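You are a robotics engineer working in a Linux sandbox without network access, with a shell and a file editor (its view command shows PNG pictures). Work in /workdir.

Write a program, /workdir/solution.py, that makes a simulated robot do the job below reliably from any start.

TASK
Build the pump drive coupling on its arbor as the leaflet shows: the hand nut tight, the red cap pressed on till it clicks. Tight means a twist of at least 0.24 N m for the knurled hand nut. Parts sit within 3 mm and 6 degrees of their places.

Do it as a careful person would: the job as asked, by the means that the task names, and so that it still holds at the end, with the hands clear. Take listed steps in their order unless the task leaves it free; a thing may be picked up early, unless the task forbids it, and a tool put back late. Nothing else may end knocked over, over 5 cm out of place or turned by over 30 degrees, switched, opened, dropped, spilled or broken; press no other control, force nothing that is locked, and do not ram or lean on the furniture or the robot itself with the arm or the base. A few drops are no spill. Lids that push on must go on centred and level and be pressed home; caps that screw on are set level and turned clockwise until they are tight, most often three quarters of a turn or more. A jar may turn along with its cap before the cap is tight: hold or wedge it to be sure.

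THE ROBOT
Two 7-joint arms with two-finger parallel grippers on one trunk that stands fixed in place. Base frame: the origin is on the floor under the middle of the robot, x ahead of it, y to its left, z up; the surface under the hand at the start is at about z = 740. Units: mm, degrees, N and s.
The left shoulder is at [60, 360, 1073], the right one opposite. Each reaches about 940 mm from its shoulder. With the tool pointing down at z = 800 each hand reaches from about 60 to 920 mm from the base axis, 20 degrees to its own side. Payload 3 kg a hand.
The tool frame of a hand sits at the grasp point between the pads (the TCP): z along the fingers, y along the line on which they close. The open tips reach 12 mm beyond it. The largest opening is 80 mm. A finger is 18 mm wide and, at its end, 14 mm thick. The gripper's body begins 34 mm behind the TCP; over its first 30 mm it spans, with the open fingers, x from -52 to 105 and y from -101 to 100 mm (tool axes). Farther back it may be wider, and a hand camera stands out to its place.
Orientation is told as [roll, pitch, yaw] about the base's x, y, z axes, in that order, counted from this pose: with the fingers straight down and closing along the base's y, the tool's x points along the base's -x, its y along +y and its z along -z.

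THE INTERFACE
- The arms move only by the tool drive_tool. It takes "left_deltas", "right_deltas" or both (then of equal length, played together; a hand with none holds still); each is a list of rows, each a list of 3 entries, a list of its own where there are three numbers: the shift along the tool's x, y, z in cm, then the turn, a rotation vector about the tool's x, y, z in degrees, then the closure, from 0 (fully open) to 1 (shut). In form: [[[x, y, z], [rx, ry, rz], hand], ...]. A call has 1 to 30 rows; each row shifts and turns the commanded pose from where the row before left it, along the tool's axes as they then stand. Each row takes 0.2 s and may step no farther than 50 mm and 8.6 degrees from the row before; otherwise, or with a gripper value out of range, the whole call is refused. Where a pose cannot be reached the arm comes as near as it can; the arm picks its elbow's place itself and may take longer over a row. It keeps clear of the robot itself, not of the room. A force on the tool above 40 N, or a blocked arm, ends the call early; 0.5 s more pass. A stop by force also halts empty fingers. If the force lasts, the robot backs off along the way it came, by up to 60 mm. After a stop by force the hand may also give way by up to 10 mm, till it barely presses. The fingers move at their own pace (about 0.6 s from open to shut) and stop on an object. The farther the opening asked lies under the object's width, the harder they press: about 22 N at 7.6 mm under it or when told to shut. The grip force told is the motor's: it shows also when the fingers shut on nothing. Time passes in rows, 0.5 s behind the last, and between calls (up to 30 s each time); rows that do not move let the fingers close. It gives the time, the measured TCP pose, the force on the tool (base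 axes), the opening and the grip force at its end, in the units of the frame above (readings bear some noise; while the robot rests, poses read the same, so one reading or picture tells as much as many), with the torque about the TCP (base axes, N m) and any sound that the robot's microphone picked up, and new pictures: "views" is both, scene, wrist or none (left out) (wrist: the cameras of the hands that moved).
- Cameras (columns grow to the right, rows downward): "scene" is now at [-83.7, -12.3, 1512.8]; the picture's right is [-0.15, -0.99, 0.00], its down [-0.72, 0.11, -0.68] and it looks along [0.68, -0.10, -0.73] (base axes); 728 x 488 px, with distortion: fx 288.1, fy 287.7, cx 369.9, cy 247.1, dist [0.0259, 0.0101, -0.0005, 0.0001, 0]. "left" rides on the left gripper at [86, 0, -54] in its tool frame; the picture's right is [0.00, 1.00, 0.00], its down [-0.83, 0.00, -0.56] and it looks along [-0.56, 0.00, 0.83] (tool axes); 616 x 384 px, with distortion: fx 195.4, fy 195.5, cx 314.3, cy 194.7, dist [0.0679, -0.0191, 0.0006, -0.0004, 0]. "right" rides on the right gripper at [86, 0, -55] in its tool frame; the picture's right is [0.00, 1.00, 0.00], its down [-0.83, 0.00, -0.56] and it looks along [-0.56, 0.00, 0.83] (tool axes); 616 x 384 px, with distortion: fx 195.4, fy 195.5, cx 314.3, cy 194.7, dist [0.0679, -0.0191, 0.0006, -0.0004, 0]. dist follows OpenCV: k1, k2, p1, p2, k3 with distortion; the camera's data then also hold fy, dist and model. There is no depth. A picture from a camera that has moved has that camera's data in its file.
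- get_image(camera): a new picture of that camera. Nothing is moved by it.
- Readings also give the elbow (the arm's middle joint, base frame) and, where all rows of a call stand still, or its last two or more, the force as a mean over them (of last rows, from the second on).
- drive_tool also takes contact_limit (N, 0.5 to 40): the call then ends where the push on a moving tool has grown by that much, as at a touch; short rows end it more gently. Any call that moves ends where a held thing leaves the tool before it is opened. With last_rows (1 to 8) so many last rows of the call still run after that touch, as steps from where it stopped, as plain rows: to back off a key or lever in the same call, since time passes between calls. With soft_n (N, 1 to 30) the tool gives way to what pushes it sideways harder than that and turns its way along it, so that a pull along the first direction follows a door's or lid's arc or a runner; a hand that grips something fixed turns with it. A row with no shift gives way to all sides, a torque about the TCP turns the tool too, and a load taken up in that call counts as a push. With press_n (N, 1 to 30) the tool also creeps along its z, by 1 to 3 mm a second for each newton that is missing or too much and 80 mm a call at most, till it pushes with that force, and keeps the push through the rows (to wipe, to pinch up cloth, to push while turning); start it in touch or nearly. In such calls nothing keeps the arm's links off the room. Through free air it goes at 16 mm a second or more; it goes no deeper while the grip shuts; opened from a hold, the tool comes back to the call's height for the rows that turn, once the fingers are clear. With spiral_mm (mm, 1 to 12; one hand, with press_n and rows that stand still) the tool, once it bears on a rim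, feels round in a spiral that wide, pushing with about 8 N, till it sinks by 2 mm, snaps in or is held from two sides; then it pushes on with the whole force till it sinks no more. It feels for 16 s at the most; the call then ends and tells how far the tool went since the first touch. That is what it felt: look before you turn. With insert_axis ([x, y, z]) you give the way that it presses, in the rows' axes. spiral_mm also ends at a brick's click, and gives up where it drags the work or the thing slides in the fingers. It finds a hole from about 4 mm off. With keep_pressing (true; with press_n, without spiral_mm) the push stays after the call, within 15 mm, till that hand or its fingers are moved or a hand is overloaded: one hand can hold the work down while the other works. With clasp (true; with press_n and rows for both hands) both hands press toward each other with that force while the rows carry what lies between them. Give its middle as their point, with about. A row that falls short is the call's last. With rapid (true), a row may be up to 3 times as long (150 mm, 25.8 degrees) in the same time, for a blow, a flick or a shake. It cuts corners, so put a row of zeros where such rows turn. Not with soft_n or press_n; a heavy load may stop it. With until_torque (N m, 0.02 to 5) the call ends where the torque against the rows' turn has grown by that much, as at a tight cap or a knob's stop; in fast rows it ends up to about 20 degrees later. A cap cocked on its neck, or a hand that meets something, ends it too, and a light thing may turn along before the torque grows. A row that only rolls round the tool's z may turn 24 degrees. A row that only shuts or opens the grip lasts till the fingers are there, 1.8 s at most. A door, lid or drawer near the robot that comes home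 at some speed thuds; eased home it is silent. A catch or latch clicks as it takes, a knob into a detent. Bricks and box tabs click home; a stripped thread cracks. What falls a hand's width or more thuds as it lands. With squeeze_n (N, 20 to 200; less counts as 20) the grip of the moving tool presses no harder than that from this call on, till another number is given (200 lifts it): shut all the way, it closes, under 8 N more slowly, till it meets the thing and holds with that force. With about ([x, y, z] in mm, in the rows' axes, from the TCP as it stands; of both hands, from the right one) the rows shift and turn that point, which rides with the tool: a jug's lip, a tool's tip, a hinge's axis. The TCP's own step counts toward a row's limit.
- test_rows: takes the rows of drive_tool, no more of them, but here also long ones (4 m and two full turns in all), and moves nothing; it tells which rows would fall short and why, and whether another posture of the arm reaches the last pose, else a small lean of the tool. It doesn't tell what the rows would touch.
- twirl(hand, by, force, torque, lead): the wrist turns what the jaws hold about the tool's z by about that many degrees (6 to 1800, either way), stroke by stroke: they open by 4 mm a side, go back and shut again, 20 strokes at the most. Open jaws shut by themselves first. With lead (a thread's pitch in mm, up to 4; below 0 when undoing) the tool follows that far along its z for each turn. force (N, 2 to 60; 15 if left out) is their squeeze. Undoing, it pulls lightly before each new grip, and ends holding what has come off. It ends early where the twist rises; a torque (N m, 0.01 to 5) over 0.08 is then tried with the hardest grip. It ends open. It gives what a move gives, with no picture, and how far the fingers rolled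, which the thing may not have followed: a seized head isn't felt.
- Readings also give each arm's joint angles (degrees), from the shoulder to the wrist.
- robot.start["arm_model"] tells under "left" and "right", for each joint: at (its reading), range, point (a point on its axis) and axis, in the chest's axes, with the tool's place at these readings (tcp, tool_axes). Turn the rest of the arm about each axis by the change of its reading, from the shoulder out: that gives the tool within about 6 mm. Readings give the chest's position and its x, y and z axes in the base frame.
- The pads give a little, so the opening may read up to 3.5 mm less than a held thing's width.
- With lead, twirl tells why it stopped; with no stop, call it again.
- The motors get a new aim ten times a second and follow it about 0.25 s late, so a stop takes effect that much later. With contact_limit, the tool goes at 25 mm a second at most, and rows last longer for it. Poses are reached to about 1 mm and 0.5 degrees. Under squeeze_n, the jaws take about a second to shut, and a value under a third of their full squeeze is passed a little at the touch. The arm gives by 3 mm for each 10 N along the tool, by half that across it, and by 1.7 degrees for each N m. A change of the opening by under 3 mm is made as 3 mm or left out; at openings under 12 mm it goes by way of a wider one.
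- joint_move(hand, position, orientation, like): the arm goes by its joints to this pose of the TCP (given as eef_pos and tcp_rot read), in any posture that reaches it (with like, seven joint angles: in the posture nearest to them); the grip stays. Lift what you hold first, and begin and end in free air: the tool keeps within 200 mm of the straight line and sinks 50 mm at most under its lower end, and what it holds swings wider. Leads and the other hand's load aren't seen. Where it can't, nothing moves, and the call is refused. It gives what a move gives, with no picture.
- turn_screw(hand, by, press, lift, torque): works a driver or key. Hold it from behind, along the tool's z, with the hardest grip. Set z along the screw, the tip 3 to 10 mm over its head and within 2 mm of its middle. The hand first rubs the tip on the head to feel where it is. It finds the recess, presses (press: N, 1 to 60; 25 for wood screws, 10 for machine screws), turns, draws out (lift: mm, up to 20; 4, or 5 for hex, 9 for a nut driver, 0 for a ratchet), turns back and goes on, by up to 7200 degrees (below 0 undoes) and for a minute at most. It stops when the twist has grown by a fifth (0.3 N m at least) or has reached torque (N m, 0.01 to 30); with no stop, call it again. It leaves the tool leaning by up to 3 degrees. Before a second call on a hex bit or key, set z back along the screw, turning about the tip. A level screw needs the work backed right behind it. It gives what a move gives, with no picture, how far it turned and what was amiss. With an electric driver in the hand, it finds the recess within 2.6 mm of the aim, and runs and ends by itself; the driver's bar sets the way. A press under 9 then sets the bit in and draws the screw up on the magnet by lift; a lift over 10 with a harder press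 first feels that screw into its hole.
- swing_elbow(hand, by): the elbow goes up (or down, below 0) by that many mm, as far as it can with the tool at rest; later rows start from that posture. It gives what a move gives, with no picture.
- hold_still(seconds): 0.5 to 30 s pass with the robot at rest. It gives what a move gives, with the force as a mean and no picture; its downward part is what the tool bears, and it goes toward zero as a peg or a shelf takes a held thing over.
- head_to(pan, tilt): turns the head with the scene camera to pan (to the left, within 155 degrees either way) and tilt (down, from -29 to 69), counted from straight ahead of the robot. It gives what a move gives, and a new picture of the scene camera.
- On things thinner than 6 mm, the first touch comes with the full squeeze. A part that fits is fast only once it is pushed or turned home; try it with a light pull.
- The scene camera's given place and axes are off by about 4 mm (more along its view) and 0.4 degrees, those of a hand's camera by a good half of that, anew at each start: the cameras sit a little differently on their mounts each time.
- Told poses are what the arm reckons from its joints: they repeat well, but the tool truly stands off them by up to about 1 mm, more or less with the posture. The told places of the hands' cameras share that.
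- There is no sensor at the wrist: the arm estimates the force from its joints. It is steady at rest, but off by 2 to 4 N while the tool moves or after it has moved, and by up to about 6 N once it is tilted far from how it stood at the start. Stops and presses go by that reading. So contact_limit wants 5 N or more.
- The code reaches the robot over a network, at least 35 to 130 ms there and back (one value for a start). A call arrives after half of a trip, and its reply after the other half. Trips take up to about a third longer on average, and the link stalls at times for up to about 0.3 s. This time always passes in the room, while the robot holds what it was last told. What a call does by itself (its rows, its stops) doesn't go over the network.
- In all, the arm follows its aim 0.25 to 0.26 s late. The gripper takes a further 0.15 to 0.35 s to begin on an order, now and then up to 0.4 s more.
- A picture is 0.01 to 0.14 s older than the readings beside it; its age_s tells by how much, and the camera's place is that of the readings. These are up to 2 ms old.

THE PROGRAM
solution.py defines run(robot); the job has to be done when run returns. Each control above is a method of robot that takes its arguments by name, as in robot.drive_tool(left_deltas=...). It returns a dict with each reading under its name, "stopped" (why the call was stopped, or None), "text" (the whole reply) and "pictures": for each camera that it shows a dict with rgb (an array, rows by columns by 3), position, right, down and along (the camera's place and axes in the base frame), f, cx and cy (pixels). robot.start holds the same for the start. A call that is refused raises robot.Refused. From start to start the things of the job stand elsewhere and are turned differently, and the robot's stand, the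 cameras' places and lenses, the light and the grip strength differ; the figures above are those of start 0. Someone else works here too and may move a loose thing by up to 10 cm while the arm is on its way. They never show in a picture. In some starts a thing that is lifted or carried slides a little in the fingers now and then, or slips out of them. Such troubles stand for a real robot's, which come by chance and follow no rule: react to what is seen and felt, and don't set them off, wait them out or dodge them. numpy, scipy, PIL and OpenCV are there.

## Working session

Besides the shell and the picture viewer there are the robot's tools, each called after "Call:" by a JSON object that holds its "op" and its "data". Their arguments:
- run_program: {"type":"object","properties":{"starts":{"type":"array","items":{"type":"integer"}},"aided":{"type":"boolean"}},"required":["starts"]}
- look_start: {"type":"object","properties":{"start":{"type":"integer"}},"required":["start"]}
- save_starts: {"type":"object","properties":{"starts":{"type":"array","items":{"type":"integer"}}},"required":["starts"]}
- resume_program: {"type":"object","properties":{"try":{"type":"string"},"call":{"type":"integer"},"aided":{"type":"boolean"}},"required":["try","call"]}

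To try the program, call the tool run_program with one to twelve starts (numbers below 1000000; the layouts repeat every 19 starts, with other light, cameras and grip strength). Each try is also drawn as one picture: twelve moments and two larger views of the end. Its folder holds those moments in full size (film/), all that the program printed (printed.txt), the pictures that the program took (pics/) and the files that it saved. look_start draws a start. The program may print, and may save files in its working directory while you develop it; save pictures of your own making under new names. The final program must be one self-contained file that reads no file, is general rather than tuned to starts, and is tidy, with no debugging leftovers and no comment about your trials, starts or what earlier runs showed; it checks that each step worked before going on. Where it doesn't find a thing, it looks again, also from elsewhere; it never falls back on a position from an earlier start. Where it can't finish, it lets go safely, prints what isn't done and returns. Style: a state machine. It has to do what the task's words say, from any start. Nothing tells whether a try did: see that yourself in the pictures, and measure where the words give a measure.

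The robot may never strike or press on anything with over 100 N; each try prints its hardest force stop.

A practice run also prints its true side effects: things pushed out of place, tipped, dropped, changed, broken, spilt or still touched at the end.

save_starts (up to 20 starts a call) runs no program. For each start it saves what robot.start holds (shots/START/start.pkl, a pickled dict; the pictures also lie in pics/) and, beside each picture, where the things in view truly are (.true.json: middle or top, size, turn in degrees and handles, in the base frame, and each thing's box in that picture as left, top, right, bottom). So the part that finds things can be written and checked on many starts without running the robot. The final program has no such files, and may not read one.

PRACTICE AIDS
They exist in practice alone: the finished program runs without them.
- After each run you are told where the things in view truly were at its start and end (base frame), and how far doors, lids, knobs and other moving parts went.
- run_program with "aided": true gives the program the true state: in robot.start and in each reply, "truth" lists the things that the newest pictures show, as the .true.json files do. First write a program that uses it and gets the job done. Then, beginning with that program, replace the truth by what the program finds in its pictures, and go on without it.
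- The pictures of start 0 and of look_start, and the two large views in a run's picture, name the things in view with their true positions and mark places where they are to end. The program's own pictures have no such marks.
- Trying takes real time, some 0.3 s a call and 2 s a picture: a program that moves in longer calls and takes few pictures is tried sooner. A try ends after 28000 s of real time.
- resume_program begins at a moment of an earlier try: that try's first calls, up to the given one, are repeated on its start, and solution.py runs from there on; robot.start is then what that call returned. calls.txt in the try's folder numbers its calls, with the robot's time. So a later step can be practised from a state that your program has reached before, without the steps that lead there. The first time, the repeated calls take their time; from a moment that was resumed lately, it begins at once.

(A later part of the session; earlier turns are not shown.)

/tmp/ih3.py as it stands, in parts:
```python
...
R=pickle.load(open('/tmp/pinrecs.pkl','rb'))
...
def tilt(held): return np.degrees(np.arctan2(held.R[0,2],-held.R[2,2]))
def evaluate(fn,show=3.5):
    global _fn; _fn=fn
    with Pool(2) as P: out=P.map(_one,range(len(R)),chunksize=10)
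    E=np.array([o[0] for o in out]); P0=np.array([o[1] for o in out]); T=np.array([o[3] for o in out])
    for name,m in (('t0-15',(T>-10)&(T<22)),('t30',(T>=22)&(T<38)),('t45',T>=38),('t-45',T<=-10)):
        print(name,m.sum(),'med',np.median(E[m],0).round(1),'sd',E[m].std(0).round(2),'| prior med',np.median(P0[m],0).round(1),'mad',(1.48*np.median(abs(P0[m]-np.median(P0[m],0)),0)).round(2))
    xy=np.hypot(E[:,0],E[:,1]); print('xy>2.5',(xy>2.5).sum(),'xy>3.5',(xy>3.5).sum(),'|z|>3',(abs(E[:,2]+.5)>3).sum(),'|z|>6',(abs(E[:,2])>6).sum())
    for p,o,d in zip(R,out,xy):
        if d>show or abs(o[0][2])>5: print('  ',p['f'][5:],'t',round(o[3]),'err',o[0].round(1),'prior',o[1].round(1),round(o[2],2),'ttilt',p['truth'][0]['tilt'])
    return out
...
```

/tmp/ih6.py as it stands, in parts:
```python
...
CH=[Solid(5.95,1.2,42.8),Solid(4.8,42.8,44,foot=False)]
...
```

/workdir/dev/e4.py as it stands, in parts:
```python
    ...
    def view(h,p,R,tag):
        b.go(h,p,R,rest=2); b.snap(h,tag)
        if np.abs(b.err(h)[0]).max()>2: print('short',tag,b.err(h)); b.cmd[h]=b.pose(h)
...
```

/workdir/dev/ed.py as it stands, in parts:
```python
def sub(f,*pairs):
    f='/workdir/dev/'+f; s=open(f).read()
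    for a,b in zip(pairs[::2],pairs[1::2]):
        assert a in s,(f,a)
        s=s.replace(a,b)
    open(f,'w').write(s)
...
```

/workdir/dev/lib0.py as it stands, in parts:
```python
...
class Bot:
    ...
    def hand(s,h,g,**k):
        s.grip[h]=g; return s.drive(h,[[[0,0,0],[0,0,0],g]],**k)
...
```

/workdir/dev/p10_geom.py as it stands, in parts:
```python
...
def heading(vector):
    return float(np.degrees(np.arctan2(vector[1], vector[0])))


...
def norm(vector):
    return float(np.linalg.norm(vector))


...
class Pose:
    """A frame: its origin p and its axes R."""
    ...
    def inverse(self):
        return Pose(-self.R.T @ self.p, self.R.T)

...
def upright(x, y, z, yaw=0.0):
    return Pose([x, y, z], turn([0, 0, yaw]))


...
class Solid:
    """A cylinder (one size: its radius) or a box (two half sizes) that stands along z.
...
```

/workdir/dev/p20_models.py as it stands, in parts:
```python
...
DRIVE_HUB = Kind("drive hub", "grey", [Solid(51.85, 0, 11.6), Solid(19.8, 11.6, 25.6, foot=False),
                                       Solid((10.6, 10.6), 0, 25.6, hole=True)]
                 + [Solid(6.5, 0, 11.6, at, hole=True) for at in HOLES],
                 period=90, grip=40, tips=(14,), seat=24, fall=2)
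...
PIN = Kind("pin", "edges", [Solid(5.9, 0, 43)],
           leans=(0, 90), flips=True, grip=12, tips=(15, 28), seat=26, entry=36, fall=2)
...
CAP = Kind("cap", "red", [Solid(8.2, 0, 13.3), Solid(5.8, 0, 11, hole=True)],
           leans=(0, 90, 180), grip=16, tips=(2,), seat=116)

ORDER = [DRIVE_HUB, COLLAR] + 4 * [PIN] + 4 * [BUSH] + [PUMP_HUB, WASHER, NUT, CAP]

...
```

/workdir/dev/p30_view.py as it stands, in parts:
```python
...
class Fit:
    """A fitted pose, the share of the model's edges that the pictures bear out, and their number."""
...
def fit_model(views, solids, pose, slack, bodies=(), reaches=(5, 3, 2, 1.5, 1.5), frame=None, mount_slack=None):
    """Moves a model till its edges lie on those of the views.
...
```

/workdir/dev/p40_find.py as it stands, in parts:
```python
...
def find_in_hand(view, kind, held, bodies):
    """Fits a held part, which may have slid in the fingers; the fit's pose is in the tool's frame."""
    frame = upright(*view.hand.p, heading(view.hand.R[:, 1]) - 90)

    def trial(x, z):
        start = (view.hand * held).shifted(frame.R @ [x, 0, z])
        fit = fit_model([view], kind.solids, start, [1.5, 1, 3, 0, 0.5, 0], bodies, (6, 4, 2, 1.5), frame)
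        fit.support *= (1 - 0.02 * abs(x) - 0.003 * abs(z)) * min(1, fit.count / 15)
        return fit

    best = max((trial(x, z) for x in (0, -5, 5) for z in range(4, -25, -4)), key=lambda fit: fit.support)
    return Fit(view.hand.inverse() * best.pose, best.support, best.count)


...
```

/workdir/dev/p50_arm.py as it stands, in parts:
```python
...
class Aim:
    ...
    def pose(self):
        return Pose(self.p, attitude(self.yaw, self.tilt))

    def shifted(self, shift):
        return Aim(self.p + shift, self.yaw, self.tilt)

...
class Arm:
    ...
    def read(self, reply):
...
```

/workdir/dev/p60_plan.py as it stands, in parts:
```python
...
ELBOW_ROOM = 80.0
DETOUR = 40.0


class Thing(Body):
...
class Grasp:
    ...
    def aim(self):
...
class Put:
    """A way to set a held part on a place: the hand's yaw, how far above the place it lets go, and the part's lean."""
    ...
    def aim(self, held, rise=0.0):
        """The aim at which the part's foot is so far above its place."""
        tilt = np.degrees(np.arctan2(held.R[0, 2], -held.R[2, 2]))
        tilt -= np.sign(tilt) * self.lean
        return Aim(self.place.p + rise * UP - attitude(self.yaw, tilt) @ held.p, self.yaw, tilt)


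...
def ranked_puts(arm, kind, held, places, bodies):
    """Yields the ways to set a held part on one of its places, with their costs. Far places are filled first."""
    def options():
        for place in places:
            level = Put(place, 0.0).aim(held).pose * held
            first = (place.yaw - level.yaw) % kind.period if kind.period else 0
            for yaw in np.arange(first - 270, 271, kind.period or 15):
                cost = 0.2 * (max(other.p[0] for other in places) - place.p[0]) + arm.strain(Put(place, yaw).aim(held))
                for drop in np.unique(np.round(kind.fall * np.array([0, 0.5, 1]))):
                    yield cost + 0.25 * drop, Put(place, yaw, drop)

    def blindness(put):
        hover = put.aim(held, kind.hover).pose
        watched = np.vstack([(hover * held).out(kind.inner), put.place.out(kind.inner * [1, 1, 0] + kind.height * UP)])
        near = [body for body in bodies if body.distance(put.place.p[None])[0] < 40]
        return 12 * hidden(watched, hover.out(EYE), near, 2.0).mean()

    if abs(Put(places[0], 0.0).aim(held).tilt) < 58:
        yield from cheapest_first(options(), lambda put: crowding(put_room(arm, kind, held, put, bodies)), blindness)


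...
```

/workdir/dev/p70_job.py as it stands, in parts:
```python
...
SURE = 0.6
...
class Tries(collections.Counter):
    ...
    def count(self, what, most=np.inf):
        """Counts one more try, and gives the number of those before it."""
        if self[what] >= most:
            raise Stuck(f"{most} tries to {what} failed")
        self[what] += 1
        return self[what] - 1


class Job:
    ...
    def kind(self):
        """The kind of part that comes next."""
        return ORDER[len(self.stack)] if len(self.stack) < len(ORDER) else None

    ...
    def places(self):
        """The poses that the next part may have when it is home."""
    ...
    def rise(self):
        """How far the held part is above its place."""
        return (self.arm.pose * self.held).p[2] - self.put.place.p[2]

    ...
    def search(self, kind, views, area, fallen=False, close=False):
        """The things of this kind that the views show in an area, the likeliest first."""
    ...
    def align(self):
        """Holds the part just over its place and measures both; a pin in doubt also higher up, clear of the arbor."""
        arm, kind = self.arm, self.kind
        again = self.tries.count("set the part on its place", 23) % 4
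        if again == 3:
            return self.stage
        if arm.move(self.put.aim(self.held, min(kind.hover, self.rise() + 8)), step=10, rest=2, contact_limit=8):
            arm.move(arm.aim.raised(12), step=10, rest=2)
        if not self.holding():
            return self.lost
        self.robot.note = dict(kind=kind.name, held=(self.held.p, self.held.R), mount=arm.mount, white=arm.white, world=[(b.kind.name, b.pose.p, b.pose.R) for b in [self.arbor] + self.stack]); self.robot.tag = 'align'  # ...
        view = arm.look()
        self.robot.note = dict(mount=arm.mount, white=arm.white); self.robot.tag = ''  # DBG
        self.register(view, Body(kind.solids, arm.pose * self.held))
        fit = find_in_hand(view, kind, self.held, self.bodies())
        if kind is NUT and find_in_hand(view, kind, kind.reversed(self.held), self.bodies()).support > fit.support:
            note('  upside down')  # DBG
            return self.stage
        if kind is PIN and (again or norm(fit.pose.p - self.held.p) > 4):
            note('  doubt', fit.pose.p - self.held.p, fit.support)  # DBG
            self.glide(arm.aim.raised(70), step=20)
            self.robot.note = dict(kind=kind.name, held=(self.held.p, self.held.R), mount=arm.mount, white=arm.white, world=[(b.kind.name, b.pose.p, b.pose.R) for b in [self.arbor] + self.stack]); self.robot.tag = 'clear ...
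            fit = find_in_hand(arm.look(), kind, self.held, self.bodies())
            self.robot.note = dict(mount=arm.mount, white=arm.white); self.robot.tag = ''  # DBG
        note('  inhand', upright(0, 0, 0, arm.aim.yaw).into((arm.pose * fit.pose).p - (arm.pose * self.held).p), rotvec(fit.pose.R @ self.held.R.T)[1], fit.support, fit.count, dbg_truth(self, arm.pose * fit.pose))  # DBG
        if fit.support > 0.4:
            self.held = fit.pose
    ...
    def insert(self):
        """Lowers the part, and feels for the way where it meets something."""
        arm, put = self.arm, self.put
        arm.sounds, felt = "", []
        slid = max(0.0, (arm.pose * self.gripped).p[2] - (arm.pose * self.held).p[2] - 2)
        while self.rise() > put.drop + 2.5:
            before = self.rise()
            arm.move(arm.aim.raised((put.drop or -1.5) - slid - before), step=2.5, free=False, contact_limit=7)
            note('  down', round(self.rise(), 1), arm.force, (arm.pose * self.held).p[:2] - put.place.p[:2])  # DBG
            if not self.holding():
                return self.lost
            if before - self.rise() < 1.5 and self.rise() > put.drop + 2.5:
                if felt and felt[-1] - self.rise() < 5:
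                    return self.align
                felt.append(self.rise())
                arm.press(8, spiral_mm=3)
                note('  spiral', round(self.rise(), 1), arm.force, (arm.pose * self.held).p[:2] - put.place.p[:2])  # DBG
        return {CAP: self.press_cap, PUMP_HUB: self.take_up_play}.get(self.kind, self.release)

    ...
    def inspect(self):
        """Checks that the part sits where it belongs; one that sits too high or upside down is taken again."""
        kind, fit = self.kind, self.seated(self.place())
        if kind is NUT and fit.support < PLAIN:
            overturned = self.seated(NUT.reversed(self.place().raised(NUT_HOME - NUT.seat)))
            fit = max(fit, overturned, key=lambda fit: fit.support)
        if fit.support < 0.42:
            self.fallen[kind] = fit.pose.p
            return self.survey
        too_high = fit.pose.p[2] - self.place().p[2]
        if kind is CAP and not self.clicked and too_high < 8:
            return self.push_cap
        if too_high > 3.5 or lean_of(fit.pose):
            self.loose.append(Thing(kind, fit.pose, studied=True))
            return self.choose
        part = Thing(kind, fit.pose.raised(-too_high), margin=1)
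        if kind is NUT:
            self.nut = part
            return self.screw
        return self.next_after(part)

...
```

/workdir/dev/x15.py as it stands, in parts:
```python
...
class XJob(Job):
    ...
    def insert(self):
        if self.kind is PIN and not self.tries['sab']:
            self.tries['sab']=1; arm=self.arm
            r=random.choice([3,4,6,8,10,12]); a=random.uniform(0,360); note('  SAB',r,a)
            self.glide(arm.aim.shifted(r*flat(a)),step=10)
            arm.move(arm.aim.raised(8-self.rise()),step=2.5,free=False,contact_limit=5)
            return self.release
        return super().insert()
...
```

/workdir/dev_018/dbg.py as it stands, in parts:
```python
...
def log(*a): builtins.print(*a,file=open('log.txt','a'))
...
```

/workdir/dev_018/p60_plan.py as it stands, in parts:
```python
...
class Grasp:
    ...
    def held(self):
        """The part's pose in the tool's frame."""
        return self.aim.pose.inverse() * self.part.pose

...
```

```bash
cd /workdir; cat > /tmp/ih8.py <<'E'
import sys; sys.path.insert(0,'/tmp')
from ih6 import *
import ih3
ih3.R[:]=[p for p in R if tilt(Pose(*p['held']))<38]
def mk0(solids=CH,slack=(1.5,1,3,0,0.5,0),xs=(0,-5,5),zs=range(4,-25,-4),reach=(6,4,2,1.5),px=0.02,pz=0.003):
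    def fn(view,kind,held,bodies):
        frame=upright(*view.hand.p,heading(view.hand.R[:,1])-90); exp=view.hand*held
        def trial(x,z):
            fit=fit_model([view],solids,exp.shifted(frame.R@[x,0,z]),slack,bodies,reach,frame)
            fit.support*=(1-px*abs(x)-pz*abs(z))*min(1,fit.count/15)
            return fit
        best=max((trial(x,z) for x in xs for z in zs),key=lambda f:f.support)
        return Fit(view.hand.inverse()*best.pose,best.support,best.count)
    return fn
for a in sys.argv[1:]:
    print('==',a); out=evaluate(eval(a),3.0); s=np.array([o[2] for o in out]); print('support pct',np.percentile(s,[1,3,5,10,50]).round(2), 'moved>4',sum(norm(o[0]-o[1])>4 for o in out))
E
sed -i "s/        print(name,m.sum()/        if m.sum(): print(name,m.sum()/" /tmp/ih3.py
time python3 /tmp/ih8.py "mk0()" "mk(slack=(1.5,1,1.5,0,0.3,0),xs=(0,-4,4),zs=range(4,-25,-4),reach=(6,4,2,1.5),px=0.03,pslid=0.05)" "mk(slack=(1.0,0.7,1.0,0,0.2,0),xs=(0,-3,3),zs=range(4,-25,-4),reach=(6,4,2,1.5),px=0.04,pslid=0.05)"
```

```text
== mk0()
t0-15 453 med [-0.1  0.1  0.3] sd [0.91 0.92 0.7 ] | prior med [-0.2  0.  -0. ] mad [1.08 0.45 0.32]
t30 13 med [0.  0.  0.2] sd [1.25 1.1  0.76] | prior med [-0.3  0.3 -0.1] mad [0.65 0.22 0.45]
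t-45 23 med [-0.3  0.4 -0.2] sd [1.25 0.83 0.5 ] | prior med [0.3 0.1 1. ] mad [0.83 0.36 2.17]
xy>2.5 21 xy>3.5 3 |z|>3 3 |z|>6 0
   040_start88/v142_r_align.pkl t 15 err [-3.1  2.8  1.6] prior [1.5 0.7 0.3] 0.85 ttilt 0
   040_start88/v200_r_align.pkl t 15 err [-2.2  2.2  0.4] prior [ 1.7  0.3 -0.6] 0.88 ttilt 0
   041_start96/v192_r_align.pkl t 15 err [-2.1 -2.4  0.9] prior [-2.7 -0.3  0.5] 0.9 ttilt 0
   043_start104/v142_r_align.pkl t 30 err [-2.9  1.4 -0.2] prior [-2.8  0.8  0.5] 0.73 ttilt 0
   044_start118/v165_l_align.pkl t 0 err [ 3.8 -0.1 -2.5] prior [-0.6 -0.  -0.2] 0.84 ttilt 0
   044_start119/v084_r_align.pkl t 15 err [-3.   0.4  1.3] prior [1.8 0.6 0.3] 0.87 ttilt 0
   060_start155/v445_r_clear.pkl t -45 err [-4.1 -0.  -0. ] prior [ 0.7 -0.1  3.2] 0.74 ttilt 177
support pct [0.   0.71 0.73 0.78 0.9 ] moved>4 28
== mk(slack=(1.5,1,1.5,0,0.3,0),xs=(0,-4,4),zs=range(4,-25,-4),reach=(6,4,2,1.5),px=0.03,pslid=0.05)
t0-15 453 med [-0.1  0.1  0.2] sd [1.02 0.92 0.64] | prior med [-0.2  0.  -0. ] mad [1.08 0.45 0.32]
t30 13 med [0.3 0.1 0.1] sd [1.37 1.09 0.66] | prior med [-0.3  0.3 -0.1] mad [0.65 0.22 0.45]
t-45 23 med [-0.3  0.4 -0.2] sd [1.12 0.83 0.48] | prior med [0.3 0.1 1. ] mad [0.83 0.36 2.17]
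xy>2.5 29 xy>3.5 0 |z|>3 1 |z|>6 0
   040_start88/v142_r_align.pkl t 15 err [-2.   2.7  0.5] prior [1.5 0.7 0.3] 0.77 ttilt 0
   040_start88/v301_r_clear.pkl t 15 err [ 2.5 -2.2 -1.2] prior [ 2.1 -0.9 -0.3] 0.87 ttilt 0
   041_start96/v192_r_align.pkl t 15 err [-2.  -2.4  0.9] prior [-2.7 -0.3  0.5] 0.77 ttilt 0
   043_start104/v142_r_align.pkl t 30 err [-3.   1.4  0.1] prior [-2.8  0.8  0.5] 0.7 ttilt 0
   044_start125/v135_r_align.pkl t 15 err [ 1.7 -2.5  0.4] prior [ 1.5 -1.2 -0. ] 0.83 ttilt 1
   052_start186/v105_r_align.pkl t 15 err [ 3.4  0.4 -2. ] prior [ 2.  -0.6  0.1] 0.88 ttilt 0
support pct [0.   0.63 0.68 0.72 0.86] moved>4 24
== mk(slack=(1.0,0.7,1.0,0,0.2,0),xs=(0,-3,3),zs=range(4,-25,-4),reach=(6,4,2,1.5),px=0.04,pslid=0.05)
t0-15 453 med [-0.   0.1  0.2] sd [0.97 0.9  0.63] | prior med [-0.2  0.  -0. ] mad [1.08 0.45 0.32]
t30 13 med [ 0.3  0.1 -0.3] sd [1.56 0.93 1.63] | prior med [-0.3  0.3 -0.1] mad [0.65 0.22 0.45]
t-45 23 med [-0.4  0.4 -0.1] sd [1.29 0.81 0.53] | prior med [0.3 0.1 1. ] mad [0.83 0.36 2.17]
xy>2.5 22 xy>3.5 1 |z|>3 3 |z|>6 0
   040_start88/v142_r_align.pkl t 15 err [-1.6  2.6  0.1] prior [1.5 0.7 0.3] 0.7 ttilt 0
   040_start89/v379_r_align.pkl t 15 err [-2.4 -2.4  0.8] prior [-1.  -0.1 -0.3] 0.69 ttilt 0
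   041_start96/v192_r_align.pkl t 15 err [-2.1 -2.3  1. ] prior [-2.7 -0.3  0.5] 0.74 ttilt 0
   043_start104/v142_r_align.pkl t 30 err [-3.1  1.4  0.2] prior [-2.8  0.8  0.5] 0.69 ttilt 0
   047_start139/v253_l_align.pkl t -45 err [-4.   1.  -0.5] prior [-1.4  0.2  2.5] 0.76 ttilt 2
   052_start186/v105_r_align.pkl t 15 err [ 3.3  0.4 -1.7] prior [ 2.  -0.6  0.1] 0.81 ttilt 0
   060_start181/v288_r_align.pkl t 15 err [-1.6  2.5  0.7] prior [-0.3  0.5 -0.1] 0.65 ttilt 0
support pct [0.   0.61 0.64 0.7  0.84] moved>4 22
real	2m23.393s
user	4m41.134s
sys	0m0.382s
```

```bash
cd /workdir/dev; PYTHONPATH=. python3 - <<'E'
from ed import *
sub('p20_models.py','''ORDER = [DRIVE_HUB''','''CHAMFERED_PIN = [Solid(5.95, 1.2, 42.8), Solid(4.8, 42.8, 44, foot=False)]

ORDER = [DRIVE_HUB''')
sub('p40_find.py','''    frame = upright(*view.hand.p, heading(view.hand.R[:, 1]) - 90)

''','''    frame = upright(*view.hand.p, heading(view.hand.R[:, 1]) - 90)
    solids = CHAMFERED_PIN if kind is PIN else kind.solids

''','fit = fit_model([view], kind.solids, start, [1.5, 1, 3, 0, 0.5, 0]','fit = fit_model([view], solids, start, [1.5, 1, 3, 0, 0.5, 0]')
sub('p60_plan.py','''    if abs(Put(places[0], 0.0).aim(held).tilt) < 58:
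''','''    if -58 < Put(places[0], 0.0).aim(held).tilt < (END_ON if kind is PIN else 58):
''','''DETOUR = 40.0
''','''DETOUR = 40.0
END_ON = 34.0  # the tilt from which the camera looks along a held pin and can't measure it
''')
sub('p70_job.py','''        again = self.tries.count("set the part on its place", 23) % 4
        if again == 3:
''','''        if self.tries.count("set the part on its place", 23) % 4 == 3:
''','''(again or norm(fit.pose.p - self.held.p) > 4)''','''(fit.support < SURE or norm(fit.pose.p - self.held.p) > 4)''',
'''        """Lowers the part, and feels for the way where it meets something."""
''','''        """Lowers the part and feels for its way. A pin that stops too high or too low is not let go: it would tip."""
''','''                if felt and felt[-1] - self.rise() < 5:
                    return self.align
''','''                if felt and felt[-1] - self.rise() < 5:
                    return self.stage if self.kind is PIN else self.align
''','''        return {CAP: self.press_cap''','''        if self.kind is PIN and self.rise() < -4:
            return self.stage
        return {CAP: self.press_cap''','''        if fit.support < 0.42:
''','''        if fit.support < (0.57 if kind is PIN else 0.42):
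''')
E
cd ..; ./mk.sh; cat > /tmp/pk.py <<'E'
import glob,re,os,collections
import numpy as np
S=collections.defaultdict(list)
for d in sorted(glob.glob('/workdir/runs/04[1-9]*')+glob.glob('/workdir/runs/05*')):
    if not os.path.exists(d+'/log.txt'): continue
    L=open(d+'/log.txt').read()
    for m in re.finditer(r'STATE carry ([a-z ]+) [\d.]+\n(.*?)(?=STATE (choose|carry|screw|finish))',L,re.S):
        b=m.group(2); p=re.search(r'put (\S+) (\S+) ',b)
        ih=re.findall(r'inhand \[(.*?)\] \S+ (\S+) (\d+) err \[(.*?)\] tilt (\d+)',b)
        if p and ih: S[m.group(1)].append((os.path.basename(d),float(p.group(2)),[(np.array(i[0].split(),float),float(i[1]),np.array(i[3].split(),float)) for i in ih],len(re.findall('spiral',b))))
for k,R in S.items():
    e=np.array([np.linalg.norm(r[2][0][2][:2]) for r in R]); z=np.array([r[2][0][2][2] for r in R])
    print(k,len(R),'xy med/90/max',np.round(np.percentile(e,[50,90,100]),1),'z',np.round(np.percentile(z,[0,10,50,90,100]),1),'spiral',sum(r[3]>0 for r in R),'second',sum(len(r[2])>1 for r in R))
    for r,x,zz in zip(R,e,z):
        if k!='pin' and (len(r[2])>1 or x>4 or abs(zz)>4): print('    ',r[0],r[1],r[3],' | '.join(f"{a} {s} e{x}" for a,s,x in r[2]))
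E
python3 /tmp/pk.py
```

```text
drive hub 84 xy med/90/max [0.9 1.8 2.9] z [-1.1 -0.7 -0.2  0.5  1.3] spiral 24 second 0
collar 84 xy med/90/max [0.9 1.9 2.7] z [-0.7 -0.2  0.4  1.   1.7] spiral 3 second 0
pin 339 xy med/90/max [1.1 2.5 5.9] z [-4.2 -2.1 -0.9  0.2  3.4] spiral 45 second 2
bush 335 xy med/90/max [1.4 2.7 5.7] z [-2.5 -1.7 -0.7  0.6  5.4] spiral 18 second 9
     043_start109 14.9 2 [ 1.94  1.02 -0.41] 0.72 e[-1.6  0.5 -1.2] | [-0.09  0.38 -0.03] 0.76 e[-1.4  0.4 -1.5]
     044_start116 15.3 1 [0.08 0.4  1.04] 0.71 e[-0.   0.7  0.4] | [ 1.08  0.11 -0.85] 0.73 e[ 1.1 -0.7 -1.1]
     044_start124 15.1 1 [-1.09 -0.86  2.17] 0.68 e[-2.7  0.5  1.6] | [ 0.36 -0.43 -0.09] 0.76 e[-2.8  0.1  0.7]
     046_start136 14.8 1 [-0.12  0.46  1.51] 0.72 e[-0.4  0.3  0.9] | [ 1.43  0.1  -0.9 ] 0.73 e[0.6 0.3 0.4]
     050_start154 0.0 2 [-1.96 -0.93 -0.78] 0.74 e[ 0.4  0.1 -1.1] | [ 0.41 -0.24 -0.02] 0.75 e[-0.7  0.8 -0.7] | [ 0.99  0.13 -0.07] 0.63 e[-0.7  0.4 -1.1]
     052_start181 -45.0 1 [ 5.69 -0.17  2.55] 0.8 e[4.9 2.9 1.6] | [-2.5   0.07 -1.88] 0.78 e[ 2.1  1.8 -0.5]
     059_start181 15.3 2 [ -1.34  -1.81 -16.27] 0.66 e[-4.5  0.1  5.4] | [ 1.23 -0.24 -1.4 ] 0.61 e[-2.7 -1.1  2.5]
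     059_start184 14.9 3 [0.81 0.16 0.15] 0.78 e[ 0.5 -0.4 -0.7] | [ 0.29 -0.26 -0.46] 0.79 e[-0.4 -0.7 -0.9] | [-0.01 -0.01  0.14] 0.8 e[-0.3 -0.1 -0.9]
     059_start184 29.9 1 [-0.14  0.09  0.44] 0.72 e[-0.3  0.4 -0.5] | [ 0.29 -0.12 -0.51] 0.76 e[-0.3  0.2 -0.5]
pump hub 83 xy med/90/max [1.6 2.5 3. ] z [-1.  -0.4  0.3  0.9  1.2] spiral 13 second 1
     050_start161 45.0 2 [-0.27 -0.24 -0.2 ] 0.81 e[0.2 0.6 0. ] | [-0.66  0.29  1.98] 0.71 e[-0.3  0.1  1.3]
washer 82 xy med/90/max [1.6 2.5 2.9] z [-1.7 -1.  -0.   0.8  1.4] spiral 3 second 0
nut 86 xy med/90/max [1.7 2.5 7.4] z [-27.6  -0.6   0.2   0.7   1.2] spiral 6 second 0
     049_start141 -45.0 1 [  4.6    0.28 -14.91] 0.47 e[ -1.4   4.4 -17.9]
     049_start147 -44.9 0 [ 6.54 -0.11  1.48] 0.39 e[-5.3 -5.1 -1.7]
     049_start154 -45.0 0 [ -0.27  -0.84 -22.9 ] 0.52 e[  0.4   0.2 -27.6]
     049_start157 -45.0 0 [  0.69   0.7  -15.92] 0.51 e[ -1.3   0.  -19.6]
cap 82 xy med/90/max [1.1 2.1 3.4] z [-11.8  -0.8  -0.1   0.5   1.1] spiral 22 second 1
     046_start136 -45.1 3 [ 0.06 -0.49  1.46] 0.56 e[ 0.6 -1.   0.7] | [ 0.06  0.34 -7.23] 0.57 e[-0.5 -1.  -7.9] | [-0.03  0.1  -0.13] 0.55 e[-0.6 -1.1 -9. ]
     046_start136 -44.9 0 [  0.76   0.02 -10.63] 0.6 e[ -1.5  -3.  -11.8]
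```

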